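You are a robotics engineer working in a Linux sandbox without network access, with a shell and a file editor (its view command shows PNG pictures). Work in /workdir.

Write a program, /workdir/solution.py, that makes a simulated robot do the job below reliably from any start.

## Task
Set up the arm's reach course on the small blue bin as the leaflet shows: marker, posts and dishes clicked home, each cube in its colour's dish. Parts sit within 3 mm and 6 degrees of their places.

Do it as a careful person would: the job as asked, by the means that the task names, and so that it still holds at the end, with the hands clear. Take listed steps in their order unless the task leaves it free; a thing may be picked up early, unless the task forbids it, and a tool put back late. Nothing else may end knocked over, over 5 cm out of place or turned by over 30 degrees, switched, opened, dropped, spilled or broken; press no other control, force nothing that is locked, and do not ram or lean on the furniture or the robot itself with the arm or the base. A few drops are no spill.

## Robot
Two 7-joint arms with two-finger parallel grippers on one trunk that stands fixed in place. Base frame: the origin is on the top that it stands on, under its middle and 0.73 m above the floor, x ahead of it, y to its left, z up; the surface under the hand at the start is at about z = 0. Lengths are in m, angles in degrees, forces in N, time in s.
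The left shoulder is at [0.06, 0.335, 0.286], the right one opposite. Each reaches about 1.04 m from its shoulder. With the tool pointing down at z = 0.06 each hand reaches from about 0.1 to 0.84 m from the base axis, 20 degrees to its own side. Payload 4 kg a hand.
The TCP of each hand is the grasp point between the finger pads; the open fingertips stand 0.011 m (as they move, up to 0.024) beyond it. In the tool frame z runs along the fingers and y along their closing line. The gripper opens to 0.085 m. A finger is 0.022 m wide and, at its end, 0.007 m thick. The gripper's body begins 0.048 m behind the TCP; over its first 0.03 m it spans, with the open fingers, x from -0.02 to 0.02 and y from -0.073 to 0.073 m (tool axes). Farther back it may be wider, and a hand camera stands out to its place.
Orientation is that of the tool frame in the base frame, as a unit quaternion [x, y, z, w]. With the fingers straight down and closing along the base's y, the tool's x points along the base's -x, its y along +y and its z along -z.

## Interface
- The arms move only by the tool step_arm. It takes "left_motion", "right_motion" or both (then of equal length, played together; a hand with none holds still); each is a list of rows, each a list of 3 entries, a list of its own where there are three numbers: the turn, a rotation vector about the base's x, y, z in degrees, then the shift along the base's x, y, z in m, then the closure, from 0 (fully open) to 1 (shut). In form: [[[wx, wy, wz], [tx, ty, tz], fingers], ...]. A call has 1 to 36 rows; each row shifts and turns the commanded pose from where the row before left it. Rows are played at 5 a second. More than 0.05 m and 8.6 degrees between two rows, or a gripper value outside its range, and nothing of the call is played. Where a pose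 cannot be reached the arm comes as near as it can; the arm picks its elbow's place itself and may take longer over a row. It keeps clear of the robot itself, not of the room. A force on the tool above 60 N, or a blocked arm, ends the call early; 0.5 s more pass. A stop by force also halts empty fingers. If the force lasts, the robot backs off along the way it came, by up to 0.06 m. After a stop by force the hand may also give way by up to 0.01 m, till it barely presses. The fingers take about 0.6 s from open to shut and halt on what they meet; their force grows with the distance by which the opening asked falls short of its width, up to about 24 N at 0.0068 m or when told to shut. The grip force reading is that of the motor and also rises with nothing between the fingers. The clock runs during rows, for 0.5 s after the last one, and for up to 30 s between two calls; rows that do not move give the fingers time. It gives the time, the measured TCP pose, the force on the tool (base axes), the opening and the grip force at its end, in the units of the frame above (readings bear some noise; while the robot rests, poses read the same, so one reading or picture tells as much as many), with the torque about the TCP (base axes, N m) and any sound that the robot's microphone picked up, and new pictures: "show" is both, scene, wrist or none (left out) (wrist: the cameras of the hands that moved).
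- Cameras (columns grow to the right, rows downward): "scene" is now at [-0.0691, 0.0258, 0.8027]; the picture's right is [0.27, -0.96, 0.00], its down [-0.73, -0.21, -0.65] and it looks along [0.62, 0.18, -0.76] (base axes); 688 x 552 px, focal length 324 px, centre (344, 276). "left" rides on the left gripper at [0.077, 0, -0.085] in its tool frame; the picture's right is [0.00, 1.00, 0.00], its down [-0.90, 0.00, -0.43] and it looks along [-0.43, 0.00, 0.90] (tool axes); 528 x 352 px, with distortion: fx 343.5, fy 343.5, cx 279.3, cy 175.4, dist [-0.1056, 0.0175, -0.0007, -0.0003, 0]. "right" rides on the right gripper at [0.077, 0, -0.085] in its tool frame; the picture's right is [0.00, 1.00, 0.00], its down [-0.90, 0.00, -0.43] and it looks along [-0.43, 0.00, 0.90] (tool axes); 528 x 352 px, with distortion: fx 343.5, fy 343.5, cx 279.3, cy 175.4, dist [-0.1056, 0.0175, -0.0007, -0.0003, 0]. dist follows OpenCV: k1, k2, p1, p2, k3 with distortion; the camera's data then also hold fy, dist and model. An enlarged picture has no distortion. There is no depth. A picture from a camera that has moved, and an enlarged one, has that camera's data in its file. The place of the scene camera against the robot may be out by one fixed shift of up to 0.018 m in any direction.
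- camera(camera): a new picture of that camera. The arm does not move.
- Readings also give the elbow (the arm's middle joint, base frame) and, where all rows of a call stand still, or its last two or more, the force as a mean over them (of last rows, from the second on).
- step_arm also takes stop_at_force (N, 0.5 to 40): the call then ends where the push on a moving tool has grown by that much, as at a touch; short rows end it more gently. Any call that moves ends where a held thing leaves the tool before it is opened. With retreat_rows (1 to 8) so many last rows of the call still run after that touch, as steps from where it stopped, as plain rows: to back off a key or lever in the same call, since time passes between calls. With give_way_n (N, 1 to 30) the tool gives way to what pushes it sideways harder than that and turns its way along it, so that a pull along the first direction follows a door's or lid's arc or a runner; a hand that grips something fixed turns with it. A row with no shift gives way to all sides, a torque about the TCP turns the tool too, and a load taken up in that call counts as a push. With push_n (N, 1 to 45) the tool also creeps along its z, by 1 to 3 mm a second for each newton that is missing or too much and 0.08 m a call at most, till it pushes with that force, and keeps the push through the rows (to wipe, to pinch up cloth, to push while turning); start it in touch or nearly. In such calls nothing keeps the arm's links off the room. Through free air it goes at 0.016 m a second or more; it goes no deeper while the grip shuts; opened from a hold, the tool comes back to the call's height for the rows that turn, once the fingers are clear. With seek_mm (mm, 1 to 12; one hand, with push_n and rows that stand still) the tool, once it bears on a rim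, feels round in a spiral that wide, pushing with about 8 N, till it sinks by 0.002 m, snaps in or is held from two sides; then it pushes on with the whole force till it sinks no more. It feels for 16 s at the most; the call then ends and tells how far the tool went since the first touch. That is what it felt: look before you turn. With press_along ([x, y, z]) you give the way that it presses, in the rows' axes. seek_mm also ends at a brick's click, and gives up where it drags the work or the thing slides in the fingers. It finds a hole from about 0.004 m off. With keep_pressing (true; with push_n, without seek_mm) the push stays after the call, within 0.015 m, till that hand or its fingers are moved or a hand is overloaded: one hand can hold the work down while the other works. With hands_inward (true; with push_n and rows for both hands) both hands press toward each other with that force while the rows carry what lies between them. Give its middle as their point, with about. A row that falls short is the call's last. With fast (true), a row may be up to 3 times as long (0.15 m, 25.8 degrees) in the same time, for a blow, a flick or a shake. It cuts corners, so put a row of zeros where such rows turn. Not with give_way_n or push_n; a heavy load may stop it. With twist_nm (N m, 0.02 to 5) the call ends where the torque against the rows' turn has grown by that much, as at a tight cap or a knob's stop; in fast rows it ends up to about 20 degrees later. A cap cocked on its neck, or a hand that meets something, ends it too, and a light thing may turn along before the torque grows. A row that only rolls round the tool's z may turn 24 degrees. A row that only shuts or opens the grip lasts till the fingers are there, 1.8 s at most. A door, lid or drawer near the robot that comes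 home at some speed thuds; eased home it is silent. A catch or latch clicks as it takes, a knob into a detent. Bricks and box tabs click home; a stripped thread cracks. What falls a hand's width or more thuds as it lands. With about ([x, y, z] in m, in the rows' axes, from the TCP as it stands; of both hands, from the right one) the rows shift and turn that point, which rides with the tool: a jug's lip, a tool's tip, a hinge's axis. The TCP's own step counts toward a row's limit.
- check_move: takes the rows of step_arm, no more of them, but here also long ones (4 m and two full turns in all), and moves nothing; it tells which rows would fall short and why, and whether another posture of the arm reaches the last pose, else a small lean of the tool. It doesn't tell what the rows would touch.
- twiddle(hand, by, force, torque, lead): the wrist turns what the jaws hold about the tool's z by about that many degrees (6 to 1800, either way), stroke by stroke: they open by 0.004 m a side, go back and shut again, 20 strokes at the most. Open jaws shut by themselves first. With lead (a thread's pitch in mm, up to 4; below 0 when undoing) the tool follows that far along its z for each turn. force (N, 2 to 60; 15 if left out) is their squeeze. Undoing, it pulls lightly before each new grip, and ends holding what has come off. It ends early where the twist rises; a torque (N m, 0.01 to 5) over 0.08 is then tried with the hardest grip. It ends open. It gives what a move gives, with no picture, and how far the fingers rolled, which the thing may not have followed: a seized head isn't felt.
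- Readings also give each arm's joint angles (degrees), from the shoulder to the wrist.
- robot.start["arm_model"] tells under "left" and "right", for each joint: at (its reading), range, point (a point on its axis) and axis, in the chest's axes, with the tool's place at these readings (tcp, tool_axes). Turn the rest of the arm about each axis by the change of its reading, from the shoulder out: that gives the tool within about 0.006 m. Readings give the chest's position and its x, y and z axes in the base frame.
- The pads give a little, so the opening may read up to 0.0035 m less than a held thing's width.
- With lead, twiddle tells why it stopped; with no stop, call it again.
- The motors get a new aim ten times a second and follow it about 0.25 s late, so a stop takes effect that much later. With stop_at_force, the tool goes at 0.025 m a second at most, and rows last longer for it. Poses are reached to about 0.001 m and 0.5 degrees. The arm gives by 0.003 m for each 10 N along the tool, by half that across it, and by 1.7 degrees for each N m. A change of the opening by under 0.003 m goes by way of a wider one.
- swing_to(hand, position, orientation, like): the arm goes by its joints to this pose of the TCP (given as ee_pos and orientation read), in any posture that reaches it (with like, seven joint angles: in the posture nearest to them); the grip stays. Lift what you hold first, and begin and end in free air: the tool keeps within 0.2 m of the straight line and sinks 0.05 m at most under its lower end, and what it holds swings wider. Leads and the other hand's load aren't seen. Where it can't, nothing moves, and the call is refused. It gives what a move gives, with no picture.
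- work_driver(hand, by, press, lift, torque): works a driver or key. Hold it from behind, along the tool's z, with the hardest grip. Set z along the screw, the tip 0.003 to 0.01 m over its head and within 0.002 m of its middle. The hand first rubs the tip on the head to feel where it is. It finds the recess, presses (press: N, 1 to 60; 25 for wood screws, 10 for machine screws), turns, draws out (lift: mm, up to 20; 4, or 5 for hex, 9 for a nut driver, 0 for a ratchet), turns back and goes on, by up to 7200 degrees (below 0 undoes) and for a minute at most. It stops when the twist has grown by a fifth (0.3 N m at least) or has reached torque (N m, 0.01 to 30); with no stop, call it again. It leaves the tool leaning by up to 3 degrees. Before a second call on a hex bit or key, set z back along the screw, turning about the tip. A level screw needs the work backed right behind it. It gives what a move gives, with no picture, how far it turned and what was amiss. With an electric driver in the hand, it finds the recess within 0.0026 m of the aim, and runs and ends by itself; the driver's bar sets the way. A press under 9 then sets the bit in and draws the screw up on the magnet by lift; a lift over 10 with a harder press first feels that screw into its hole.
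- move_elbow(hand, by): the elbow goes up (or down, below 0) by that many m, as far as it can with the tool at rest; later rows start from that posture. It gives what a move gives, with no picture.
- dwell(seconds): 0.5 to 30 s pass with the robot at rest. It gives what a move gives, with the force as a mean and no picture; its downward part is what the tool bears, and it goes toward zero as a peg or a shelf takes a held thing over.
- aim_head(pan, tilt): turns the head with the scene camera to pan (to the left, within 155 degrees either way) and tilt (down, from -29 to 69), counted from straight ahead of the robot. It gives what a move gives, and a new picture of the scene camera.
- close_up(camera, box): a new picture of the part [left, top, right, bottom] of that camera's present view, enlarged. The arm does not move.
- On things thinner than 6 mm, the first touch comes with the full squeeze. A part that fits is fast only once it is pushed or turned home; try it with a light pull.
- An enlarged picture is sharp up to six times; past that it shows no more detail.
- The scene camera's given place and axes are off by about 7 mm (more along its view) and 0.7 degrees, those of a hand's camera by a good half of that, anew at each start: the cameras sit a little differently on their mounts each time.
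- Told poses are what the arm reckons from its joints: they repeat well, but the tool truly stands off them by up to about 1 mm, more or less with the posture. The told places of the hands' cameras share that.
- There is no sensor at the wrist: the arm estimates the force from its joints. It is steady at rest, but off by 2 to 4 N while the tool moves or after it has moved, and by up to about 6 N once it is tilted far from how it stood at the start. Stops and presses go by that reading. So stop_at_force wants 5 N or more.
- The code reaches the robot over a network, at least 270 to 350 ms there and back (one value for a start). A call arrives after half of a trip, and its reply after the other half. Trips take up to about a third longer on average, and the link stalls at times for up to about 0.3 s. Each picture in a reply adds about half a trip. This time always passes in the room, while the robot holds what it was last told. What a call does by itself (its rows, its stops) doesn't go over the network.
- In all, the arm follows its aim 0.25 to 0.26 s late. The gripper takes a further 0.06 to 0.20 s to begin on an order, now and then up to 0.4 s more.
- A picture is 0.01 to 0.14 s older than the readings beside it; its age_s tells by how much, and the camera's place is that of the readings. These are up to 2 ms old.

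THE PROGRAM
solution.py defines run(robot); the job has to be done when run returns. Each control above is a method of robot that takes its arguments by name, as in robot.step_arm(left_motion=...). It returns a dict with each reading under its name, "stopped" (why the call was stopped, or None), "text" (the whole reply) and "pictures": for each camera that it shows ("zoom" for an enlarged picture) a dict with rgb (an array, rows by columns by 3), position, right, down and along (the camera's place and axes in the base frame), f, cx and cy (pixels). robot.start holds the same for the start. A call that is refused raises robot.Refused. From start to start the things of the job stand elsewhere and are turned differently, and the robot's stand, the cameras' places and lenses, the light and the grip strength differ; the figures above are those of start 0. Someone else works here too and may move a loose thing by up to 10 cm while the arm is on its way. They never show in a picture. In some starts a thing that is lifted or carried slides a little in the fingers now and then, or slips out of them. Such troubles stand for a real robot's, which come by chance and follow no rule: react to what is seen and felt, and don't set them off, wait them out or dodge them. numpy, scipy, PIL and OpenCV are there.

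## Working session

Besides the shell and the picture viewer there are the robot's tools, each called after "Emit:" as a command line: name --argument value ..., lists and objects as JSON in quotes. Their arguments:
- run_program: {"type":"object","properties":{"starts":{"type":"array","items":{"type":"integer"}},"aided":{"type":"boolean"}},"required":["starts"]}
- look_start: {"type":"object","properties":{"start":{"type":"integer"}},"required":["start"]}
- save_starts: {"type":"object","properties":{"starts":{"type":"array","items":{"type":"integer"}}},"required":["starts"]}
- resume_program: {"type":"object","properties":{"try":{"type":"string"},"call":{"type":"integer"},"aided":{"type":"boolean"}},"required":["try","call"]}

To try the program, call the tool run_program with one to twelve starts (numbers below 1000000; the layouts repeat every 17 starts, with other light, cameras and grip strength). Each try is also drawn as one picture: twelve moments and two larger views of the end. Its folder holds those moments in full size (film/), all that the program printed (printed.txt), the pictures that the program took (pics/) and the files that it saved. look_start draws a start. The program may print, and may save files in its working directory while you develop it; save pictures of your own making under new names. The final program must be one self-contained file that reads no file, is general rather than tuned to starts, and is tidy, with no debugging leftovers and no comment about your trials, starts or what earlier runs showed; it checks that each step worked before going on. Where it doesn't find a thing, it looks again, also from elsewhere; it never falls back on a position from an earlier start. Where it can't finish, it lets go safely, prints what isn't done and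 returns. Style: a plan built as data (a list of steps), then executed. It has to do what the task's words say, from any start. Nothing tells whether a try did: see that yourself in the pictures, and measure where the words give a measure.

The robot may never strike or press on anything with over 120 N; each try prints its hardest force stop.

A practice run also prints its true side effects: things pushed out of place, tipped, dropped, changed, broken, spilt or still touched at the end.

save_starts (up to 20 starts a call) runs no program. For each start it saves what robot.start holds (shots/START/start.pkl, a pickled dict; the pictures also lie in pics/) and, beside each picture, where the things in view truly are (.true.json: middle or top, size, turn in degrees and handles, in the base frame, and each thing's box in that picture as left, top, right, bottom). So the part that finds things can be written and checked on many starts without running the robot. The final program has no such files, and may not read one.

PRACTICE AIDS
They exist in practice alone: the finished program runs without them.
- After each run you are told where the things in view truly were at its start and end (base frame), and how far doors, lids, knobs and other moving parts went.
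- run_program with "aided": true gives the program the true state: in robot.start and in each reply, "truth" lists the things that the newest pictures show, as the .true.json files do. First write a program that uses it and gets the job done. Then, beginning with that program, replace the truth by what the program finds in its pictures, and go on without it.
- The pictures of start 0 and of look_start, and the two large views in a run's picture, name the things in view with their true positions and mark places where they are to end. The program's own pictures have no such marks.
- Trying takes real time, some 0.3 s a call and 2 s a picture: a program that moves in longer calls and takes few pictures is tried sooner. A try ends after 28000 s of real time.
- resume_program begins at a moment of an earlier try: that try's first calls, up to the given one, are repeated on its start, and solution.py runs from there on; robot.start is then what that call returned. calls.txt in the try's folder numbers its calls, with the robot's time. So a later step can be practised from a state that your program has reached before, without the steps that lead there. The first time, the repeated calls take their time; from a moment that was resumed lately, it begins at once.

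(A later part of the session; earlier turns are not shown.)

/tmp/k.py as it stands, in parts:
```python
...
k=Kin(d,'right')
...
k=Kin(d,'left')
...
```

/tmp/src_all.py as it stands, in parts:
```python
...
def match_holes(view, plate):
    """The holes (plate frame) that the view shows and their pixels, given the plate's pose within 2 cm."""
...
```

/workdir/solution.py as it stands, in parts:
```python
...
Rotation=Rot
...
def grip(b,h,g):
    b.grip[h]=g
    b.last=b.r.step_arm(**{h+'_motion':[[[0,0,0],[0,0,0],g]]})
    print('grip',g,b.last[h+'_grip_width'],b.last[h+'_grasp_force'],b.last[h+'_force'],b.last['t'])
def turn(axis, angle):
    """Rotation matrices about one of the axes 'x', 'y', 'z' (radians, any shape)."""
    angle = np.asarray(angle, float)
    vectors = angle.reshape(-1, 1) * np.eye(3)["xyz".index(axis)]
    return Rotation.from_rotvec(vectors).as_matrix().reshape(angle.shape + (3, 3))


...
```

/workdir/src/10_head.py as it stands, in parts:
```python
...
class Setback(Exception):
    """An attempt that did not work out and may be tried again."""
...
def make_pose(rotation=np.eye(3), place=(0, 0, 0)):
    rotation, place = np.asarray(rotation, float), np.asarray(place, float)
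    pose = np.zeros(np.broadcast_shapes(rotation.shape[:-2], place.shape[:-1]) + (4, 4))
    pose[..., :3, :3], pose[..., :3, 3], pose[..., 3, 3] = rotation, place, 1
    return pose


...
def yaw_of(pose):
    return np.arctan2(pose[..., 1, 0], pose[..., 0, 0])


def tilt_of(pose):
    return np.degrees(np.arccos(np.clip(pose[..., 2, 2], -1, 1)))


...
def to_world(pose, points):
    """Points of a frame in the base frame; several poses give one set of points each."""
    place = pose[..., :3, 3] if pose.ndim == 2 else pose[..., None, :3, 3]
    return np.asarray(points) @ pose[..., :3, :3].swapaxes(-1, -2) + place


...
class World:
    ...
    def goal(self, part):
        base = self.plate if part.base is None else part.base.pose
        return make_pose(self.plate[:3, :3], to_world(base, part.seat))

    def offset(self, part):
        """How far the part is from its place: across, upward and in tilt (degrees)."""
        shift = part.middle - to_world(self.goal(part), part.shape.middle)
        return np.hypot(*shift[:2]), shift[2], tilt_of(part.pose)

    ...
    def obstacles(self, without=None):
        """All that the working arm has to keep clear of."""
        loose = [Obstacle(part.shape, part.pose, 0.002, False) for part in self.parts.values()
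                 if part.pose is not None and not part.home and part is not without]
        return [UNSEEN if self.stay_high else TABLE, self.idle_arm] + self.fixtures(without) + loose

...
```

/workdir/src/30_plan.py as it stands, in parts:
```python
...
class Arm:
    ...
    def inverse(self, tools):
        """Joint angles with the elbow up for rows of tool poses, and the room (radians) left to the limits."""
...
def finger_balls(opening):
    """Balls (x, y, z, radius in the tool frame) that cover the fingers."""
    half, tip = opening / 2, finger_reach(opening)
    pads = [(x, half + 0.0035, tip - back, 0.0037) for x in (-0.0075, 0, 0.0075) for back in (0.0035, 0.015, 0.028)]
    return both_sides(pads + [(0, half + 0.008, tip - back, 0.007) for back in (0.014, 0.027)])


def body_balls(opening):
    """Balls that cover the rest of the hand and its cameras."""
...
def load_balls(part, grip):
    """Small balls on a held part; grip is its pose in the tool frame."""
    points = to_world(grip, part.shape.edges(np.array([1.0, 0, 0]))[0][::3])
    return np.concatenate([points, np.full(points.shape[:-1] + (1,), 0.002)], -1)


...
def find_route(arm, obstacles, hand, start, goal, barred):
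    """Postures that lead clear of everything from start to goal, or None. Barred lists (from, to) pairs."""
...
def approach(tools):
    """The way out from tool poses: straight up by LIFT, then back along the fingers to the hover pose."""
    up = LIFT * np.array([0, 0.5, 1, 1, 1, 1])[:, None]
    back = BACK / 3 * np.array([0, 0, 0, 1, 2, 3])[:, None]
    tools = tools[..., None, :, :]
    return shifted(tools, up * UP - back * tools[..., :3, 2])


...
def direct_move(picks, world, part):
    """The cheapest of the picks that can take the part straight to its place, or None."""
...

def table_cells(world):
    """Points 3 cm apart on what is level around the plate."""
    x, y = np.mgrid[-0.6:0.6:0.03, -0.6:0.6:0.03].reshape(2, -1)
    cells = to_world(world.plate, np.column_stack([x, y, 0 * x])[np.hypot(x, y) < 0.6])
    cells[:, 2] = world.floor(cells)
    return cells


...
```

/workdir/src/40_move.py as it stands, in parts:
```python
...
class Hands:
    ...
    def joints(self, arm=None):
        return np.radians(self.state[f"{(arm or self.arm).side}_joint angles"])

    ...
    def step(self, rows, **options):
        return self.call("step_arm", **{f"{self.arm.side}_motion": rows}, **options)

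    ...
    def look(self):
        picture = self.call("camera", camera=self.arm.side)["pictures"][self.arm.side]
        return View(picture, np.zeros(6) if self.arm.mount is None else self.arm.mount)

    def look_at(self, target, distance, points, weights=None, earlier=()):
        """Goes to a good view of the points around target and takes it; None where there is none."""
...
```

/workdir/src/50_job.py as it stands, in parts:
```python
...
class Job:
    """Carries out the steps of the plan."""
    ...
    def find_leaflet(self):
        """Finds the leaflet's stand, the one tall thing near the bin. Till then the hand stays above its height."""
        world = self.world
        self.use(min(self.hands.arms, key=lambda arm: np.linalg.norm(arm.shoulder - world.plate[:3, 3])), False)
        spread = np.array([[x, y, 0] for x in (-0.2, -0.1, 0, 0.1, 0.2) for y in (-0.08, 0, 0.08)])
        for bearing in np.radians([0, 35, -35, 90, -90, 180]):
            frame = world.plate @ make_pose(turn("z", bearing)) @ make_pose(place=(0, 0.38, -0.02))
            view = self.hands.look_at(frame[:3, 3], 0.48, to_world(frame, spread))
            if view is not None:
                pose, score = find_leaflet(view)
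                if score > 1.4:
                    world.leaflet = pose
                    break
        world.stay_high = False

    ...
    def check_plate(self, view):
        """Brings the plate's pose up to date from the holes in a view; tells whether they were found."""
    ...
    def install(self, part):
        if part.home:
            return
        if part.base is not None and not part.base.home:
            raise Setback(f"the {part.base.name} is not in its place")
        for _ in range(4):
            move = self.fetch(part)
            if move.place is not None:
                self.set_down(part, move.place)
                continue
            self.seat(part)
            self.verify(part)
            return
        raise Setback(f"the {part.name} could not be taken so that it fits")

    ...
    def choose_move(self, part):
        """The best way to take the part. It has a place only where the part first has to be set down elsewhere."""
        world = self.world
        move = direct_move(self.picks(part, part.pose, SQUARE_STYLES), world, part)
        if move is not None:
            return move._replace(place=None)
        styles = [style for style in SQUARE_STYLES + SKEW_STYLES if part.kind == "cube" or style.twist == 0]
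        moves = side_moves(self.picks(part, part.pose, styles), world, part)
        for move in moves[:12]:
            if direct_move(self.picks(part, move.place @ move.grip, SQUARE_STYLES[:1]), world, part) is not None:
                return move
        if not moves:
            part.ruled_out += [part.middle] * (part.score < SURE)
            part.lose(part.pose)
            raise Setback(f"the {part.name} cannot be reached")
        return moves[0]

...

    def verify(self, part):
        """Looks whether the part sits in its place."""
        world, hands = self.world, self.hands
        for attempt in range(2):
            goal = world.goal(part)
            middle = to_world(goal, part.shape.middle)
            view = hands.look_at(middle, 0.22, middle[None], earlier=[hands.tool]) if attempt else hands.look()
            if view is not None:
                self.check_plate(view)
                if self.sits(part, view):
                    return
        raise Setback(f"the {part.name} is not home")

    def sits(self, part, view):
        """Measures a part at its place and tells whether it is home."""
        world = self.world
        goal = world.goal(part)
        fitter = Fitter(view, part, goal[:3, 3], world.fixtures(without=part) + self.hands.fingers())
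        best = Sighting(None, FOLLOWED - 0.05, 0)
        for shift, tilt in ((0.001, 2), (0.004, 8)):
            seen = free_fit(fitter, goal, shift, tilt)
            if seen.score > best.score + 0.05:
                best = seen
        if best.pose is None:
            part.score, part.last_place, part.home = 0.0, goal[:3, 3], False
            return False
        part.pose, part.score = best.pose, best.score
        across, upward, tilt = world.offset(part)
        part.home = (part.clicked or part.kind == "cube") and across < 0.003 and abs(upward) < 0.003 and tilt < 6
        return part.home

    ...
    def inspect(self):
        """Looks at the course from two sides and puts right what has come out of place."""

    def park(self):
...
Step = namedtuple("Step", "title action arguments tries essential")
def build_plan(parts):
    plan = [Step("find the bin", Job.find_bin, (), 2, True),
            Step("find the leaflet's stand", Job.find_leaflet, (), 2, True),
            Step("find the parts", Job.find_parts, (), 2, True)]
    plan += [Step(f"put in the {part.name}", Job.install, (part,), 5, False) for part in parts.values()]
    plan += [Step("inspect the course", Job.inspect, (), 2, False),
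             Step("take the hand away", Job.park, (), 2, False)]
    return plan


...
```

```bash
cd /workdir; df -h /workdir | tail -1; python3 - <<'E'
j=open('src/50_job.py').read()
j=j.replace('''        """Looks at the course from two sides and puts right what has come out of place."""
''','''        """Looks at the course from up to three sides. What no view shows in its place counts as not done."""
        world, hands = self.world, self.hands
        placed = [part for part in world.parts.values() if part.home]
        doubted, tools = [part for part in placed if not any(other.base is part for other in placed)], []
        while doubted and len(tools) < 3:
            points = np.array([part.middle + 0.02 * UP for part in doubted])
            view = hands.look_at(points.mean(0), 0.25, points, earlier=tools)
            tools.append(hands.tool)
            if view is not None and self.check_plate(view):
                doubted = [part for part in doubted if not self.sits(part, view)]
        for part in doubted:
            while part.base is not None and not part.home:
                part = part.base
                self.check(part)
''')
a=j.index('    def verify(self'); b=j.index('    def sits(')
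j=j[:a]+'''    def check(self, part, view=None):
        """Looks whether the part sits in its place: in the view given, and if need be from another side."""
        for _ in range(2):
            if view is None:
                middle = to_world(self.world.goal(part), part.shape.middle)
                view = self.hands.look_at(middle, 0.22, (middle + 0.02 * UP)[None], earlier=[self.hands.tool])
            if view is not None:
                self.check_plate(view)
                if self.sits(part, view):
                    return True
            view = None
        return False

'''+j[b:]
j=j.replace('''            self.verify(part)
            return
''','''            if self.check(part, self.hands.look()):
                return
            raise Setback(f"the {part.name} is not home")
''')
j=j.replace('''    plan += [Step(f"put in the {part.name}", Job.install, (part,), 5, False) for part in parts.values()]
    plan += [Step("inspect the course", Job.inspect, (), 2, False),
             Step("take the hand away", Job.park, (), 2, False)]
    return plan''','''    building = [Step(f"put in the {part.name}", Job.install, (part,), 5, False) for part in parts.values()]
    mending = [step._replace(tries=2) for step in building]
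    return (plan + building + [Step("inspect the course", Job.inspect, (), 2, False)] + mending
            + [Step("take the hand away", Job.park, (), 2, False)])''')
j=j.replace('''        for bearing in np.radians([0, 35, -35, 90, -90, 180]):
            frame = world.plate @ make_pose(turn("z", bearing)) @ make_pose(place=(0, 0.38, -0.02))
            view = self.hands.look_at(frame[:3, 3], 0.48, to_world(frame, spread))
            if view is not None:
                pose, score = find_leaflet(view)
                if score > 1.4:
                    world.leaflet = pose
                    break
        world.stay_high = False''','''        best_pose, best_score = None, 1.2
        for tried, bearing in enumerate(np.radians([0, 25, -25, 90, -90, 180])):
            if best_score > 2 or (best_pose is not None and tried >= 3):
                break
            frame = world.plate @ make_pose(turn("z", bearing)) @ make_pose(place=(0, 0.38, -0.02))
            view = self.hands.look_at(frame[:3, 3], 0.48, to_world(frame, spread))
            pose, score = (None, 0) if view is None else find_leaflet(view)
            if score > best_score:
                best_pose, best_score = pose, score
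        world.leaflet, world.stay_high = best_pose, False''')
j=j.replace('''        for move in moves[:12]:
            if direct_move(''','''        moves = [move for move in moves[:30] if can_carry(move, world, part)]
        for move in moves[:12]:
            if direct_move(''')
open('src/50_job.py','w').write(j)
p=open('src/30_plan.py').read()
p=p.replace('''def table_cells(world):''','''def can_carry(move, world, part):
    """Whether there is a route for the held part from the pick to the place."""
    hand = np.concatenate([finger_balls(part.width), body_balls(part.width), load_balls(part, move.grip)])
    ends = move.arm.inverse(approach(np.array([move.pick, move.place]))[:, -1])[0]
    return find_route(move.arm, world.obstacles(without=part) + [LOW_AIR], hand, *ends, []) is not None


def table_cells(world):''')
open('src/30_plan.py','w').write(p)
E
cat > src/90_dev.py <<'E'


# ================================================================ DEV HOOKS
import pickle as _pk, time as _time, copy as _copy, traceback as _tb
_LOG = open("log.txt", "w", buffering=1)
_J = {}
def _log(*a):
    print("%6.1f" % _J["job"].hands.state["t"] if "job" in _J else "", *a, file=_LOG)
def _mm(v): return np.round(np.asarray(v) * 1000, 1).tolist()
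def _truth(part, pose):
    if pose is None: return "nopose"
    T = _J["job"].hands.state.get("truth") or []
    c = [t for t in T if t["name"].endswith(part.kind)]
    m = to_world(pose, [0, 0, part.shape.height / 2])
    if not c: return "at%s tilt%.1f" % (np.round(m, 3).tolist(), tilt_of(pose))
    t = min(c, key=lambda t: np.linalg.norm(m - t["centre"]))
    y = " dyaw%.0f" % ((np.degrees(yaw_of(pose)) - t["yaw"] + 45) % 90 - 45) if part.kind == "cube" else ""
    return "at%s err%s tilt%.1f/%s%s" % (np.round(m, 3).tolist(), _mm(m - t["centre"]), tilt_of(pose), t["tilt"], y)
def _wrap(cls, name):
    def deco(f):
        old = getattr(cls, name)
        setattr(cls, name, lambda self, *a, **k: f(old, self, *a, **k))
    return deco
@_wrap(Job, "__init__")
def _(old, self, robot):
    old(self, robot); _J["job"] = self; _J["n"] = 0; _J["calls"] = 0
@_wrap(Hands, "call")
def _(old, self, control, **k):
    _J["calls"] += 1
    try:
        r = old(self, control, **k)
    except self.robot.Refused as e:
        _log("   REFUSED", control, str(e)[:200]); raise
    if "pictures" in r and r["pictures"]: _J["pic"] = r["pictures"]
    s = self.arm.side
    if r.get("stopped") or r.get("heard") or "push_n" in k:
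        went = [l.split(":")[1].strip() for l in r["text"].split("\n") if "went since" in l]
        _log("   #%d" % _J["calls"], control, {a: b for a, b in k.items() if a in ("push_n", "stop_at_force")}, str(r.get("stopped"))[:90], "heard", r.get("heard"), went, "F", r.get(s + "_force"), "w", r.get(s + "_grip_width"))
    elif "short" in r.get("text", ""):
        _log("   #%d" % _J["calls"], control, [l for l in r["text"].split("\n") if "short" in l])
    return r
@_wrap(Hands, "swing")
def _(old, self, pose, joints):
    old(self, pose, joints)
    d = np.degrees(np.abs(self.joints() - joints).max())
    if d > 12: _log("   swing posture differs", np.degrees(joints).round(), np.degrees(self.joints()).round())
@_wrap(Hands, "look")
def _(old, self):
    v = old(self); _J["n"] += 1
    p = dict(_J["pic"][self.arm.side]); p["png"] = cv2.imencode(".png", p.pop("rgb"))[1]
    w = self.world
    _pk.dump(dict(pic=p, truth=self.state.get("truth"), mount=self.arm.mount, tool=self.tool, opening=self.opening, held=self.held and self.held.name, grip=self.grip,
                  plate=w.plate, leaflet=w.leaflet, parts={q.name: (q.pose, q.score, q.home) for q in (w.holder, *w.parts.values())}, call=_J["calls"], side=self.arm.side), open("look%03d.pkl" % _J["n"], "wb"))
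    _log("  look%03d #%d" % (_J["n"], _J["calls"]))
    return v
@_wrap(Hands, "set_opening")
def _(old, self, o):
    old(self, o)
    if o == 0: _log("   closed", self.opening, self.state[self.arm.side + "_grasp_force"], self.state[self.arm.side + "_force"])
@_wrap(Job, "calibrate")
def _(old, self):
    old(self); m = self.hands.arm.mount
    _log("calibrated", self.hands.arm.side, _mm(m[:3]), np.degrees(m[3:]).round(2), "plate", self.world.plate[:3, 3].round(4), np.degrees(yaw_of(self.world.plate)).round(2))
@_wrap(Job, "find_leaflet")
def _(old, self):
    old(self); L = self.world.leaflet
    _log("leaflet", None if L is None else (L[:2, 3].round(3), np.degrees(yaw_of(L)).round()))
@_wrap(Job, "find_parts")
def _(old, self):
    old(self)
    _log("parts", [(p.name, round(float(p.score), 2), None if p.pose is None else p.middle.round(2).tolist() + [round(float(tilt_of(p.pose)))]) for p in (self.world.holder, *self.world.parts.values())])
@_wrap(Job, "choose_move")
def _(old, self, part):
    m = old(self, part)
    _log(" move", part.name, m.arm.side, "lean%.0f cost%.1f spare%d" % (np.degrees(np.arctan2(m.grip[0, 2], -m.grip[2, 2])), m.cost, m.spare * 1000), "" if m.place is None else "SIDE %s" % m.place[:3, 3].round(2))
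    return m
@_wrap(Job, "aim")
def _(old, self, part, move, limit):
    before = part.middle; m = old(self, part, move, limit)
    _log("   aim", "ok" if m else "REPLAN", "s%.2f" % part.score, _truth(part, part.pose), "moved", None if part.pose is None else _mm(part.middle - before))
    return m
@_wrap(Job, "check_grip")
def _(old, self, part, view):
    g = self.hands.grip; _J["fits"] = []; old(self, part, view); n = self.hands.grip; mid = part.shape.middle
    _log("   grip", _J["fits"], "moved", _mm(to_world(n, mid) - to_world(g, mid)), np.degrees(Rotation.from_matrix(n[:3, :3] @ g[:3, :3].T).as_rotvec()).round(1).tolist(), _truth(part, self.hands.tool @ n))
@_wrap(Fitter, "fit")
def _(old, self, *a, **k):
    s = old(self, *a, **k); _J.setdefault("fits", []).append(round(float(s.score), 2)); return s
@_wrap(Job, "check_plate")
def _(old, self, view):
    b = self.world.plate; ok = old(self, view); p = self.world.plate
    _log("   plate", ok, len(match_holes(view, p)[0]), _mm(p[:3, 3] - b[:3, 3]), "%.2f" % np.degrees(yaw_of(p) - yaw_of(b)), "z%.4f" % p[2, 3])
    return ok
@_wrap(Job, "press")
def _(old, self, part, force):
    old(self, part, force)
    _log("   pressed", part.clicked, "vs goal", _mm((self.hands.tool @ self.hands.grip)[:3, 3] - self.world.goal(part)[:3, 3]))
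@_wrap(Job, "sits")
def _(old, self, part, view):
    _J["fits"] = []; ok = old(self, part, view)
    _log("   sits", part.name, ok, _J["fits"], np.round(np.array(self.world.offset(part)) * [1000, 1000, 1], 1).tolist() if part.pose is not None else None, _truth(part, part.pose))
    return ok
_execute = execute
def execute(job, step):
    if step.arguments and step.arguments[0].home: return True
    if _J.get("stop"): return True
    _log("==", step.title, "#%d" % _J["calls"], "cpu%.0f" % _time.process_time())
    def action(job, *a):
        try: return step.action(job, *a)
        except (Setback, job.hands.robot.Refused) as e:
            _log("!! SETBACK", e); _J["setbacks"] = _J.get("setbacks", 0) + 1
            if _J["setbacks"] >= MAX_SETBACKS: _J["stop"] = True
            raise
    try:
        ok = _execute(job, step._replace(action=action))
    except Exception:
        _log(_tb.format_exc()); raise
    if step.title == STOP_AFTER: _J["stop"] = True
    return ok
E
cat > tools/build.py <<'E'
import sys,glob
src='\n'.join(open(f).read() for f in sorted(glob.glob('/workdir/src/[1-5]*.py')))
if len(sys.argv)>1:
    src+=open('/workdir/src/90_dev.py').read()+'MAX_SETBACKS=%s\nSTOP_AFTER=%r\n'%(sys.argv[1],sys.argv[2] if len(sys.argv)>2 else None)
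    if len(sys.argv)>3: src+=open(sys.argv[3]).read()
compile(src,'solution.py','exec'); open('/workdir/solution.py','w').write(src); print(len(src.split('\n')),'lines')
E
python3 tools/build.py 4 && python3 -m pyflakes solution.py 2>&1 | head
```

```text
/dev/vda        252G  1.7G   80G   2% /
1743 lines
python3.13: No module named pyflakes
```

Emit:
run_program --starts '[0,2,6,12]' --aided true

```text
start 0: the program ran to its end; ended at 450 s after 164 calls; force stops 0; side effects: none; picture: runs/009_start0/film.png
truly, at the start (base frame, m): target cube middle [0.882, 0.341, 0.016], turned 38.0 degrees; target cube middle [0.541, 0.49, 0.016], turned 64.0 degrees; target cube middle [0.921, 0.282, 0.016], turned -104.0 degrees; target cube middle [0.49, 0.429, 0.016], turned 125.0 degrees; start marker middle [0.436, 0.002, 0.015], turned -75.0 degrees; target post middle [0.599, 0.035, 0.025], turned -118.0 degrees; target dish middle [0.696, 0.479, 0.012], turned -50.0 degrees; target post middle [0.453, 0.102, 0.038], turned 40.0 degrees; target dish middle [0.825, 0.267, 0.012], turned 123.0 degrees; target post middle [0.342, 0.236, 0.045], turned 40.0 degrees; target dish middle [0.603, 0.435, 0.012], turned -131.0 degrees; target post middle [0.416, 0.147, 0.052], turned 40.0 degrees; target dish middle [0.769, 0.373, 0.012], turned 23.0 degrees; course leaflet middle [0.309, 0.498, 0.133], turned 34.0 degrees; post holder middle [0.416, 0.147, 0.009], turned 40.0 degrees; peg plate middle [0.592, 0.228, 0.125], turned 45.0 degrees
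truly, at the end (base frame, m): target cube middle [0.882, 0.341, 0.016], turned 38.0 degrees; target cube middle [0.541, 0.49, 0.016], turned 64.0 degrees; target cube middle [0.921, 0.282, 0.016], turned -104.0 degrees; target cube middle [0.49, 0.429, 0.016], turned 125.0 degrees; start marker middle [0.686, 0.178, 0.136], turned -86.0 degrees; target post middle [0.591, 0.142, 0.146], turned 16.0 degrees; target dish middle [0.696, 0.479, 0.012], turned -50.0 degrees; target post middle [0.453, 0.102, 0.038], turned 40.0 degrees; target dish middle [0.825, 0.267, 0.012], turned 123.0 degrees; target post middle [0.342, 0.236, 0.045], turned 40.0 degrees; target dish middle [0.603, 0.435, 0.012], turned -131.0 degrees; target post middle [0.416, 0.147, 0.052], turned 40.0 degrees; target dish middle [0.769, 0.373, 0.012], turned 23.0 degrees; peg plate middle [0.59, 0.204, 0.125], turned 48.0 degrees; small bin lid middle [0.59, 0.206, 0.119], turned 49.0 degrees; small bin middle [0.59, 0.206, 0.063], turned 49.0 degrees
put in the yellow post: the hand was stopped on its way
put in the yellow post: the yellow post is not home
put in the yellow post: the yellow post is not home
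put in the yellow post: the yellow post is not home
Not done: green post, orange post, pink post, yellow dish, green dish, orange dish, pink dish, yellow cube, green cube, orange cube, pink cube

start 2: the program ran to its end; ended at 649 s after 283 calls; force stops 0; side effects: none; picture: runs/009_start2/film.png
truly, at the start (base frame, m): target cube middle [0.891, 0.312, 0.016], turned -115.0 degrees; target cube middle [0.536, 0.556, 0.016], turned 5.0 degrees; target cube middle [0.855, 0.366, 0.016], turned -77.0 degrees; target cube middle [0.748, 0.446, 0.016], turned 92.0 degrees; start marker middle [0.41, 0.038, 0.015], turned -32.0 degrees; target post middle [0.484, -0.005, 0.025], turned -101.0 degrees; target dish middle [0.667, 0.387, 0.012], turned 14.0 degrees; target post middle [0.5, 0.083, 0.038], turned 40.0 degrees; target dish middle [0.837, 0.26, 0.012], turned 74.0 degrees; target post middle [0.388, 0.216, 0.045], turned 40.0 degrees; target dish middle [0.597, 0.51, 0.012], turned 11.0 degrees; target post middle [0.462, 0.128, 0.052], turned 40.0 degrees; target dish middle [0.773, 0.335, 0.012], turned -164.0 degrees; course leaflet middle [0.333, 0.585, 0.133], turned 37.0 degrees; peg plate middle [0.592, 0.228, 0.125], turned 45.0 degrees; small bin lid middle [0.59, 0.23, 0.119], turned 45.0 degrees
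truly, at the end (base frame, m): target cube middle [0.592, 0.163, 0.194], turned -135.0 degrees; target cube middle [0.625, 0.257, 0.209], turned -45.0 degrees; target cube middle [0.53, 0.225, 0.223], turned -136.0 degrees; target cube middle [0.527, 0.287, 0.237], turned 45.0 degrees; start marker middle [0.687, 0.194, 0.136], turned 43.0 degrees; target post middle [0.591, 0.162, 0.146], turned -71.0 degrees; target dish middle [0.591, 0.163, 0.173], turned 44.0 degrees; target post middle [0.623, 0.259, 0.153], turned 56.0 degrees; target dish middle [0.623, 0.258, 0.187], turned 90.0 degrees; target post middle [0.527, 0.227, 0.16], turned 40.0 degrees; target dish middle [0.528, 0.227, 0.201], turned -49.0 degrees; target post middle [0.525, 0.29, 0.167], turned 64.0 degrees; target dish middle [0.525, 0.288, 0.215], turned 119.0 degrees; course leaflet middle [0.333, 0.585, 0.133], turned 37.0 degrees
put in the pink dish: the pink dish is not home
The course is set up.

start 6: the program crashed; ended at 273 s after 114 calls; force stops 0; side effects: none; picture: runs/009_start6/film.png
truly, at the start (base frame, m): target cube middle [0.699, 0.472, 0.016], turned -118.0 degrees; target cube middle [0.839, 0.318, 0.016], turned -78.0 degrees; target cube middle [0.729, 0.424, 0.016], turned -144.0 degrees; target cube middle [0.887, 0.351, 0.016], turned 127.0 degrees; start marker middle [0.513, -0.093, 0.015], turned 5.0 degrees; target post middle [0.356, 0.273, 0.025], turned 16.0 degrees; target dish middle [0.63, 0.43, 0.012], turned -67.0 degrees; target post middle [0.491, 0.042, 0.038], turned 42.0 degrees; target dish middle [0.717, 0.349, 0.012], turned 139.0 degrees; target post middle [0.375, 0.171, 0.045], turned 42.0 degrees;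 target dish middle [0.62, 0.601, 0.012], turned -103.0 degrees; target post middle [0.452, 0.085, 0.052], turned 42.0 degrees; target dish middle [0.579, 0.514, 0.012], turned -1.0 degrees; course leaflet middle [0.306, 0.512, 0.133], turned 45.0 degrees; peg plate middle [0.592, 0.228, 0.125], turned 45.0 degrees; post holder middle [0.452, 0.085, 0.009], turned 42.0 degrees
truly, at the end (base frame, m): target cube middle [0.699, 0.472, 0.016], turned -118.0 degrees; target cube middle [0.839, 0.318, 0.016], turned -78.0 degrees; target cube middle [0.729, 0.424, 0.016], turned -144.0 degrees; target cube middle [0.887, 0.351, 0.016], turned 127.0 degrees; start marker middle [0.687, 0.195, 0.136], turned 67.0 degrees; target post middle [0.592, 0.164, 0.146], turned -13.0 degrees; target dish middle [0.63, 0.43, 0.012], turned -67.0 degrees; target post middle [0.622, 0.26, 0.153], turned 58.0 degrees; target post middle [0.526, 0.228, 0.16], turned 88.0 degrees; target dish middle [0.62, 0.601, 0.012], turned -103.0 degrees; target post middle [0.451, 0.086, 0.052], turned 42.0 degrees; target dish middle [0.579, 0.514, 0.012], turned -1.0 degrees; peg plate middle [0.592, 0.226, 0.125], turned 45.0 degrees; small bin lid middle [0.59, 0.228, 0.119], turned 45.0 degrees; small bin middle [0.59, 0.228, 0.063], turned 45.0 degrees; post holder middle [0.45, 0.086, 0.009], turned 42.0 degrees
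Traceback (most recent call last):
  File "solution.py", line 1618, in run
    if not execute(job, step) and step.essential:
           ~~~~~~~^^^^^^^^^^^
  File "solution.py", line 1736, in execute
    ok = _execute(job, step._replace(action=action))
  File "solution.py", line 1604, in execute
    step.action(job, *step.arguments)
    ~~~~~~~~~~~^^^^^^^^^^^^^^^^^^^^^^
  File "solution.py", line 1730, in action
    try: return step.action(job, *a)
                ~~~~~~~~~~~^^^^^^^^^
  File "solution.py", line 1351, in install
    move = self.fetch(part)
  File "solution.py", line 1399, in fetch
    move = self.choose_move(part)
  File "solution.py", line 1643, in <lambda>
    setattr(cls, name, lambda self, *a, **k: f(old, self, *a, **k))
                                             ~^^^^^^^^^^^^^^^^^^^^
  File "solution.py", line 1695, in _
    m = old(self, part)
  File "solution.py", line 1378, in choose_move
    part.ruled_out += [part.middle] * (part.score < SURE)
                      ~~~~~~~~~~~~~~^~~~~~~~~~~~~~~~~~~~~
TypeError: can't multiply sequence by non-int of type 'numpy.bool'

start 12: the program ran to its end; ended at 901 s after 435 calls; force stops 0; side effects: none; picture: runs/009_start12/film.png
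truly, at the start (base frame, m): target cube middle [0.838, 0.315, 0.016], turned 175.0 degrees; target cube middle [0.636, 0.541, 0.016], turned 66.0 degrees; target cube middle [0.703, 0.497, 0.016], turned -143.0 degrees; target cube middle [0.682, 0.618, 0.016], turned 16.0 degrees; start marker middle [0.363, -0.05, 0.015], turned -174.0 degrees; target post middle [0.578, 0.034, 0.025], turned -162.0 degrees; target dish middle [0.623, 0.434, 0.012], turned -143.0 degrees; target post middle [0.48, 0.11, 0.038], turned 42.0 degrees; target dish middle [0.754, 0.449, 0.012], turned -59.0 degrees; target post middle [0.364, 0.239, 0.045], turned 42.0 degrees; target dish middle [0.547, 0.522, 0.012], turned -61.0 degrees; target post middle [0.442, 0.153, 0.052], turned 42.0 degrees; target dish middle [0.716, 0.324, 0.012], turned -129.0 degrees; course leaflet middle [0.327, 0.561, 0.133], turned 43.0 degrees; peg plate middle [0.592, 0.228, 0.125], turned 45.0 degrees; post holder middle [0.442, 0.153, 0.009], turned 42.0 degrees
truly, at the end (base frame, m): target cube middle [0.589, 0.155, 0.198], turned 134.0 degrees; target cube middle [0.617, 0.253, 0.212], turned 45.0 degrees; target cube middle [0.527, 0.219, 0.226], turned 134.0 degrees; target cube middle [0.635, 0.473, 0.016], turned 0.0 degrees; start marker middle [0.685, 0.183, 0.136], turned 171.0 degrees; target post middle [0.589, 0.153, 0.146], turned -163.0 degrees; target dish middle [0.589, 0.153, 0.173], turned -145.0 degrees; target post middle [0.621, 0.249, 0.153], turned 42.0 degrees; target dish middle [0.621, 0.249, 0.187], turned -59.0 degrees; target post middle [0.525, 0.218, 0.16], turned 26.0 degrees; target dish middle [0.526, 0.219, 0.201], turned -122.0 degrees; target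 post middle [0.525, 0.283, 0.167], turned 57.0 degrees; target dish middle [0.526, 0.283, 0.215], turned -130.0 degrees; small bin lid middle [0.589, 0.217, 0.119], turned 44.0 degrees; peg plate middle [0.591, 0.215, 0.125], turned 44.0 degrees; small bin middle [0.589, 0.217, 0.063], turned 44.0 degrees
put in the yellow post: the yellow post is not home
put in the pink cube: the pink cube cannot be lined up with its place
put in the pink cube: the pink cube cannot be lined up with its place
put in the pink cube: the pink cube cannot be lined up with its place
put in the pink cube: the pink cube cannot be lined up with its place
put in the pink cube: the pink cube cannot be lined up with its place
Not done: pink cube
```

```bash
cd /workdir; grep -v "look[0-9]" runs/009_start2/log.txt | cut -c1-215 | sed 's/stopped in row [0-9]* (left hand)://; s/; the commanded pose.* heard/ heard/; s/it sank and bears again, or is held from two sides/SANK/; s/step_arm //' | head -150
```

```text
   0.0 == find the bin #0 cpu0
   8.7 == find the leaflet's stand #5 cpu1
  20.5 leaflet (array([0.389, 0.512]), np.float64(37.0))
  20.5 == find the parts #9 cpu1
  72.0 calibrated left [0.4, 2.5, -6.7] [0.33 0.28 0.44] plate [0.5896 0.2301 0.1341] 44.67
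  88.7 parts [('post holder', 0.98, [0.46, 0.13, 0.01, 0]), ('start marker', 0.91, [0.41, 0.04, 0.02, 0]), ('yellow post', 0.95, [0.48, -0.0, 0.03, 0]), ('green post', 0.94, [0.5, 0.08, 0.04, 0]), ('orange post', 0.
  88.7 == put in the start marker #27 cpu10
  88.7  move start marker left lean0 cost1.1 spare16 
  97.2    aim ok s0.91 at[0.409, 0.038, 0.015] err[-0.9, 0.1, 0.0] tilt0.0/0 moved [0.9, -0.3, 0.0]
 102.2    aim ok s0.91 at[0.409, 0.038, 0.015] err[-0.6, -0.2, 0.0] tilt0.0/0 moved [0.3, -0.3, 0.0]
 106.5    closed 0.0316 20.0 [-0.1, 0.5, 0.8]
 112.7    plate True 8 [0.5, 0.2, 0.4] 0.07 z0.1344
 112.7    grip [0.61, 0.62, 0.61] moved [-0.9, 0.0, -0.7] [0.5, -0.0, -0.0] at[0.686, 0.197, 0.237] err[-0.2, 0.2, -0.1] tilt0.4/0
 117.6    plate True 5 [0.3, 0.5, 0.4] -0.11 z0.1348
 117.6    grip [0.62, 0.54, 0.51] moved [-0.1, 0.5, -0.4] [-0.3, 1.0, -0.0] at[0.686, 0.196, 0.156] err[-0.8, -0.0, 0.3] tilt1.1/0
 122.8    #41 {'push_n': 20}  SANK; the comm heard snap ['[-0.0004, 0.0001, -0.0105]'] F [0.6, 0.5, 1.1] w 0.0316
 122.8    pressed True vs goal [-0.4, -0.3, -0.5]
 126.4    plate True 10 [-0.1, -0.5, -0.4] 0.08 z0.1344
 126.4    sits start marker True [0.87, 0.86] [0.1, -0.5, 0.8] at[0.687, 0.197, 0.137] err[-0.1, 0.6, 0.9] tilt0.8/0
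 126.4 == put in the yellow post #44 cpu13
 126.4  move yellow post left lean0 cost0.3 spare16 
 132.3    aim ok s0.95 at[0.484, -0.005, 0.025] err[-0.2, 0.0, -0.0] tilt0.0/0 moved [0.5, 0.7, 0.0]
 137.1    aim ok s0.95 at[0.484, -0.005, 0.025] err[0.1, 0.2, -0.0] tilt0.0/0 moved [0.2, 0.2, 0.0]
 141.6    closed 0.0148 19.9 [0.1, -0.7, -0.1]
 146.2    plate True 12 [-0.1, -0.1, -0.8] 0.02 z0.1336
 146.2    grip [0.89, 0.77, 0.77] moved [-0.2, -0.6, -0.0] [0.1, -1.4, -0.0] at[0.59, 0.167, 0.247] err[-1.0, 1.3, -0.3] tilt1.6/0
 151.3    plate True 8 [0.2, 0.3, -0.1] -0.00 z0.1334
 151.3    grip [0.85, 0.77, 0.76] moved [-0.0, -0.2, 0.1] [-0.3, 0.0, 0.0] at[0.591, 0.166, 0.165] err[-0.3, 1.0, -0.9] tilt0.4/2
 156.7    #58 {'push_n': 20}  SANK; the comm heard snap ['[0.0, -0.001, -0.0111]'] F [0.7, 0.7, 0.6] w 0.0148
 156.7    pressed True vs goal [-0.5, -1.7, -0.8]
 160.8    plate True 11 [-0.3, -2.0, 0.1] 0.17 z0.1336
 160.8    sits yellow post True [0.9, 0.66] [0.1, -0.3, 0.7] at[0.591, 0.164, 0.146] err[-0.3, 0.3, 0.3] tilt0.7/0
 160.8 == put in the green post #61 cpu15
 160.8  move green post left lean-10 cost0.6 spare16 
 168.1    aim ok s0.94 at[0.499, 0.083, 0.038] err[-0.8, 0.4, 0.0] tilt0.0/0 moved [-0.3, -0.5, 0.0]
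 173.0    aim ok s0.94 at[0.499, 0.083, 0.038] err[-0.6, 0.1, 0.0] tilt0.0/0 moved [0.2, -0.3, 0.0]
 176.9    closed 0.0148 19.9 [0.1, -0.3, 0.7]
 184.2    plate True 11 [-0.3, -0.3, 0.9] 0.01 z0.1345
 184.2    grip [0.88, 0.85, 0.7] moved [-1.7, -0.4, 1.3] [-0.3, -2.5, -0.0] at[0.622, 0.25, 0.252] err[0.3, 1.9, -2.1] tilt2.7/0
 189.1    plate True 8 [0.4, 0.2, -0.0] 0.02 z0.1345
 189.1    grip [0.88, 0.83, 0.79] moved [-0.9, 0.3, 1.0] [-0.0, 0.8, 0.0] at[0.622, 0.261, 0.171] err[0.1, 2.9, -3.0] tilt0.8/3
 198.8    #76 {'push_n': 20}  SANK; the comm heard snap ['[-0.0003, 0.0038, -0.0117]'] F [-0.8, 0.8, 1.9] w 0.0148
 198.8    pressed True vs goal [0.0, 3.4, -3.4]
 203.1    plate True 10 [-0.2, -0.1, -0.0] 0.00 z0.1344
 203.1    sits green post True [0.95, 0.94] [0.4, 0.1, 0.5] at[0.622, 0.261, 0.155] err[-0.2, -0.5, 1.5] tilt0.5/2
 203.1 == put in the orange post #79 cpu17
 203.1  move orange post left lean-20 cost0.8 spare16 
 209.3    aim ok s0.90 at[0.387, 0.217, 0.045] err[-0.1, -0.2, 0.0] tilt0.0/0 moved [-0.1, -2.4, 0.0]
 213.9    aim ok s0.90 at[0.387, 0.217, 0.045] err[0.3, 0.4, 0.0] tilt0.0/0 moved [0.4, 0.6, 0.0]
 217.9    closed 0.0148 20.1 [1.0, 1.0, -0.5]
 224.2    plate True 10 [-0.0, -0.3, -0.7] -0.08 z0.1337
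 224.2    grip [0.86, 0.83, 0.83] moved [0.3, 0.1, 1.1] [0.1, -2.5, -0.0] at[0.519, 0.205, 0.255] err[-0.1, 1.0, -1.1] tilt2.6/0
 229.0    plate True 7 [0.3, 0.1, -0.2] -0.04 z0.1335
 229.0    grip [0.85, 0.76, 0.88] moved [0.3, -0.1, -0.1] [-0.2, -1.2, -0.0] at[0.526, 0.229, 0.179] err[-0.4, 0.8, -2.0] tilt1.1/3
 236.7    #94 {'push_n': 20}  SANK; the comm heard snap ['[0.0016, 0.0015, -0.0114]'] F [-1.5, 0.8, 0.4] w 0.0148
 236.7    pressed True vs goal [0.8, 2.2, -1.7]
 240.4    plate True 10 [-0.6, -0.2, -0.0] 0.05 z0.1335
 240.4    sits orange post True [0.95, 0.95] [0.8, 0.8, 2.9] at[0.526, 0.229, 0.161] err[-1.0, -1.2, 1.3] tilt2.9/3
 240.4 == put in the pink post #97 cpu19
 240.4  move pink post left lean0 cost0.4 spare16 
 245.3    aim ok s0.98 at[0.461, 0.128, 0.052] err[-0.7, 0.1, 0.0] tilt0.0/0 moved [0.8, 0.3, 0.0]
 249.8    aim ok s0.98 at[0.462, 0.128, 0.052] err[-0.3, -0.4, 0.0] tilt0.0/0 moved [0.3, -0.5, 0.0]
 253.7    closed 0.0148 19.4 [0.4, 0.4, 0.2]
 260.7    plate True 8 [-0.2, -0.0, -0.0] 0.03 z0.1334
 260.7    grip [0.87, 0.84, 0.81] moved [-0.2, 0.3, 0.2] [-0.2, -0.2, -0.0] at[0.525, 0.294, 0.267] err[-0.3, 0.0, -0.5] tilt0.4/0
 265.6    plate True 6 [0.5, 0.0, 0.1] -0.05 z0.1335
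 265.6    grip [0.87, 0.89, 0.9] moved [0.8, -0.1, 0.5] [0.1, 2.2, -0.0] at[0.525, 0.293, 0.185] err[-0.3, -0.2, -0.8] tilt2.2/0
 274.2    #113 {'push_n': 20}  SANK; the comm heard snap ['[-0.0012, -0.0031, -0.0117]'] F [1.4, 0.1, 1.5] w 0.0148
 274.2    pressed True vs goal [-0.9, -4.3, -1.0]
 278.0    plate True 7 [-0.3, -0.1, -0.2] 0.05 z0.1333
 278.0    sits pink post True [0.96, 0.74] [2.6, 0.1, 3.2] at[0.524, 0.291, 0.167] err[-0.1, 0.6, 0.4] tilt3.2/3
 278.0 == put in the yellow dish #116 cpu21
 278.0  move yellow dish left lean-10 cost0.8 spare16 
 288.9    aim ok s0.91 at[0.666, 0.388, 0.012] err[-1.1, 0.9, 0.0] tilt0.0/0 moved [0.1, -0.5, 0.0]
 293.4    aim ok s0.92 at[0.665, 0.388, 0.012] err[-1.6, 1.1, 0.0] tilt0.0/0 moved [-0.4, 0.2, 0.0]
 298.0    closed 0.0532 19.6 [-0.2, 0.7, 0.4]
 305.8    plate True 7 [0.4, 0.3, 0.1] 0.03 z0.1334
 305.8    grip [0.87, 0.85, 0.85] moved [0.9, -1.3, -0.6] [-0.3, -0.6, 0.0] at[0.599, 0.174, 0.274] err[-0.9, 0.8, 0.6] tilt0.8/0
 311.0    plate True 7 [-0.2, 0.2, 0.2] -0.01 z0.1336
 311.0    grip [0.89, 0.9, 0.89] moved [-0.3, -0.3, -0.4] [-0.1, 0.1, 0.0] at[0.591, 0.164, 0.19] err[-1.2, 1.1, 0.7] tilt0.3/1
 317.5    #132 {'push_n': 20}  SANK; the comm heard snap ['[-0.0003, -0.0003, -0.0089]'] F [-1.1, 0.1, 1.6] w 0.0532
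 317.5    pressed True vs goal [-0.8, -0.7, -5.4]
 321.8    plate True 7 [0.0, -1.1, -0.1] 0.08 z0.1335
 321.8    sits yellow dish True [0.96, 0.96] [0.2, -1.1, 0.3] at[0.591, 0.163, 0.174] err[-0.4, 1.1, 1.1] tilt0.3/0
 321.8 == put in the green dish #135 cpu22
 321.8  move green dish left lean20 cost1.3 spare16 
 328.8    aim ok s1.00 at[0.836, 0.261, 0.012] err[-0.9, 0.7, 0.0] tilt0.0/0 moved [0.8, 0.7, 0.0]
 333.5    aim ok s1.00 at[0.836, 0.261, 0.012] err[-0.9, 0.9, 0.0] tilt0.0/0 moved [0.0, 0.2, 0.0]
 338.1    closed 0.0528 19.9 [0.8, -0.2, 1.0]
 344.5    plate True 6 [-0.2, 0.4, 0.4] -0.03 z0.1338
 344.5    grip [0.98, 0.98, 0.98] moved [0.9, -1.4, -0.6] [-0.2, -1.7, 0.0] at[0.597, 0.254, 0.286] err[-0.7, 0.9, 0.6] tilt1.6/0
 349.6    plate True 4 [-0.1, 0.4, -0.1] -0.18 z0.1338
 349.6    grip [1.0, 1.0, 1.0] moved [0.1, 0.0, 0.2] [-0.0, -0.2, 0.0] at[0.622, 0.26, 0.203] err[-0.5, 0.9, 1.1] tilt0.4/2
 355.5    #151 {'push_n': 20}  SANK; the comm heard snap ['[0.0007, -0.0002, -0.0059]'] F [-1.4, 1.2, 0.5] w 0.0528
 355.5    pressed True vs goal [1.8, -0.4, -2.5]
 359.3    plate True 9 [-0.0, -0.3, 0.3] 0.14 z0.1341
 359.3    sits green dish True [0.99, 0.99] [1.6, -0.8, 0.3] at[0.623, 0.259, 0.189] err[-0.1, 1.0, 2.3] tilt0.3/2
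 359.3 == put in the orange dish #154 cpu23
 359.3  move orange dish left lean0 cost0.3 spare16 
 364.8    aim ok s0.92 at[0.596, 0.51, 0.012] err[-1.5, 0.2, 0.0] tilt0.0/0 moved [-2.0, -2.4, 0.0]
 369.4    aim ok s0.92 at[0.596, 0.51, 0.012] err[-1.3, 0.4, 0.0] tilt0.0/0 moved [0.2, 0.3, 0.0]
 374.1    closed 0.0528 19.8 [0.2, 1.2, 0.3]
 379.2    plate True 6 [0.2, -0.9, -0.5] 0.07 z0.1335
 379.2    grip [0.63, 0.7, 0.67] moved [-0.8, -0.5, 2.3] [-0.0, 1.7, -0.0] at[0.527, 0.23, 0.303] err[-0.9, 1.2, -2.4] tilt1.5/0
 384.1    plate True 5 [0.2, 0.4, -0.1] -0.03 z0.1335
 384.1    grip [0.94, 0.95, 0.96] moved [0.4, -0.3, -2.7] [-0.2, -2.5, -0.0] at[0.527, 0.229, 0.22] err[0.1, 0.8, 0.3] tilt2.1/1
 390.2    #168 {'push_n': 20}  SANK; the comm heard snap ['[0.0007, -0.001, -0.006]'] F [0.3, 0.7, 1.9] w 0.0528
 390.2    pressed True vs goal [1.4, -1.1, -3.7]
 394.0    plate True 5 [-0.3, -0.0, -0.1] 0.05 z0.1334
 394.0    sits orange dish True [0.92, 0.94] [2.2, -1.3, 3.1] at[0.528, 0.228, 0.203] err[-0.7, 0.6, 1.8] tilt3.1/2
 394.0 == put in the pink dish #171 cpu25
 394.0  move pink dish left lean10 cost0.4 spare16 
 401.1    aim ok s0.99 at[0.773, 0.335, 0.012] err[-0.2, 0.2, 0.0] tilt0.0/0 moved [-0.6, -0.5, 0.0]
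 405.8    aim ok s0.99 at[0.773, 0.335, 0.012] err[-0.3, 0.5, 0.0] tilt0.0/0 moved [-0.0, 0.3, 0.0]
 410.5    closed 0.0528 19.4 [0.0, 0.7, 1.0]
 419.9    plate True 7 [-0.4, -0.5, 0.1] -0.00 z0.1335
 419.9    grip [0.92, 0.92, 0.92] moved [0.5, -0.2, -0.6] [-0.0, -1.1, 0.0] at[0.521, 0.3, 0.317] err[0.1, 0.3, 1.1] tilt1.2/0
 424.9    plate True 6 [0.6, 0.3, 0.2] -0.04 z0.1337
 424.9    grip [0.94, 0.94, 0.94] moved [-0.0, -0.3, -0.4] [-0.1, 0.2, -0.0] at[0.523, 0.288, 0.231] err[0.3, 0.5, 1.1] tilt0.5/2
 432.8    #187 {'push_n': 20}  SANK; the comm heard snap ['[0.0029, 0.0008, -0.0059]'] F [-2.3, -0.3, 1.0] w 0.0528
 432.8    pressed True vs goal [3.9, 1.3, -2.2]
 436.3    plate True 5 [-0.3, -0.3, -0.0] 0.01 z0.1337
 436.3    sits pink dish False [0.96, 0.96] [4.0, -0.2, 2.6] at[0.527, 0.289, 0.217] err[0.1, -0.1, 2.5] tilt2.6/2
 451.2    plate True 7 [-0.3, 0.3, 0.4] -0.03 z0.1340
 451.2    sits pink dish False [0.95, 0.95] [3.6, -0.7, 0.6] at[0.526, 0.289, 0.217] err[-0.5, -0.2, 2.4] tilt0.6/2
 451.2 !! SETBACK the pink dish is not home
 451.2  move pink dish left lean10 cost0.4 spare16 
 455.7    aim ok s0.95 at[0.526, 0.289, 0.217] err[-0.6, 0.3, 1.8] tilt0.7/2 moved [-0.2, 0.6, -0.5]
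 460.3    aim ok s0.95 at[0.526, 0.289, 0.216] err[-1.1, 0.3, 1.4] tilt1.8/2 moved [-0.3, -0.3, -0.4]
 465.0    closed 0.0524 19.2 [-0.3, 0.2, 0.1]
 482.5    #202 {'push_n': 28} None heard None ['[-0.0012, -0.0008, -0.0002]'] F [1.0, 1.2, 8.5] w 0.0524
 482.5    pressed True vs goal [1.9, 1.4, -1.9]
 486.6    plate True 4 [0.3, -0.0, -0.2] 0.10 z0.1338
 486.6    sits pink dish True [0.97, 0.96] [1.8, -0.4, 0.5] at[0.524, 0.289, 0.217] err[-0.7, 1.0, 2.4] tilt0.5/2
 486.6 == put in the yellow cube #205 cpu28
 486.6  move yellow cube left lean30 cost1.7 spare16 
 500.3    aim ok s0.95 at[0.89, 0.313, 0.016] err[-0.9, 1.2, -0.5] tilt0.0/0 dyaw-1 moved [-0.8, -0.5, 0.0]
 505.0    aim ok s0.95 at[0.891, 0.313, 0.016] err[-0.5, 1.2, -0.5] tilt0.0/0 dyaw-1 moved [0.5, -0.0, 0.0]
 509.6    closed 0.0312 20.1 [0.4, -1.0, -0.3]
 515.0    plate True 4 [0.8, 0.3, -0.4] -0.07 z0.1334
 515.0    grip [0.96, 0.9, 0.91] moved [-0.6, -1.0, 1.3] [-0.2, -0.5, -0.0] at[0.565, 0.19, 0.283] err[-0.5, 1.3, -1.3] tilt0.6/0 dyaw-0
 520.1    plate True 4 [0.1, 0.1, 0.5] -0.02 z0.1339
 520.1    grip [0.95, 0.55, 0.74] moved [-0.4, 0.4, 0.0] [0.1, -0.3, -0.0] at[0.591, 0.163, 0.208] err[-0.0, 1.4, -2.0] tilt0.4/1 dyaw-0
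 527.1    plate True 7 [-0.1, -0.1, -0.1] -0.02 z0.1338
 527.1    sits yellow cube True [0.97, 0.9] [0.8, -0.1, 1.8] at[0.591, 0.164, 0.195] err[-0.6, 0.8, 0.7] tilt1.8/1 dyaw0
 527.1 == put in the green cube #224 cpu29
 527.1  move green cube left lean0 cost0.4 spare16 
 533.5    aim ok s0.89 at[0.535, 0.557, 0.016] err[-0.6, 0.9, -0.5] tilt0.0/0 dyaw-2 moved [0.3, -1.0, 0.0]
 538.1    aim ok s0.89 at[0.534, 0.557, 0.016] err[-1.6, 0.6, -0.5] tilt0.0/0 dyaw1 moved [-1.1, -0.3, 0.0]
 542.1    closed 0.0312 19.8 [0.4, -0.6, 1.2]
```

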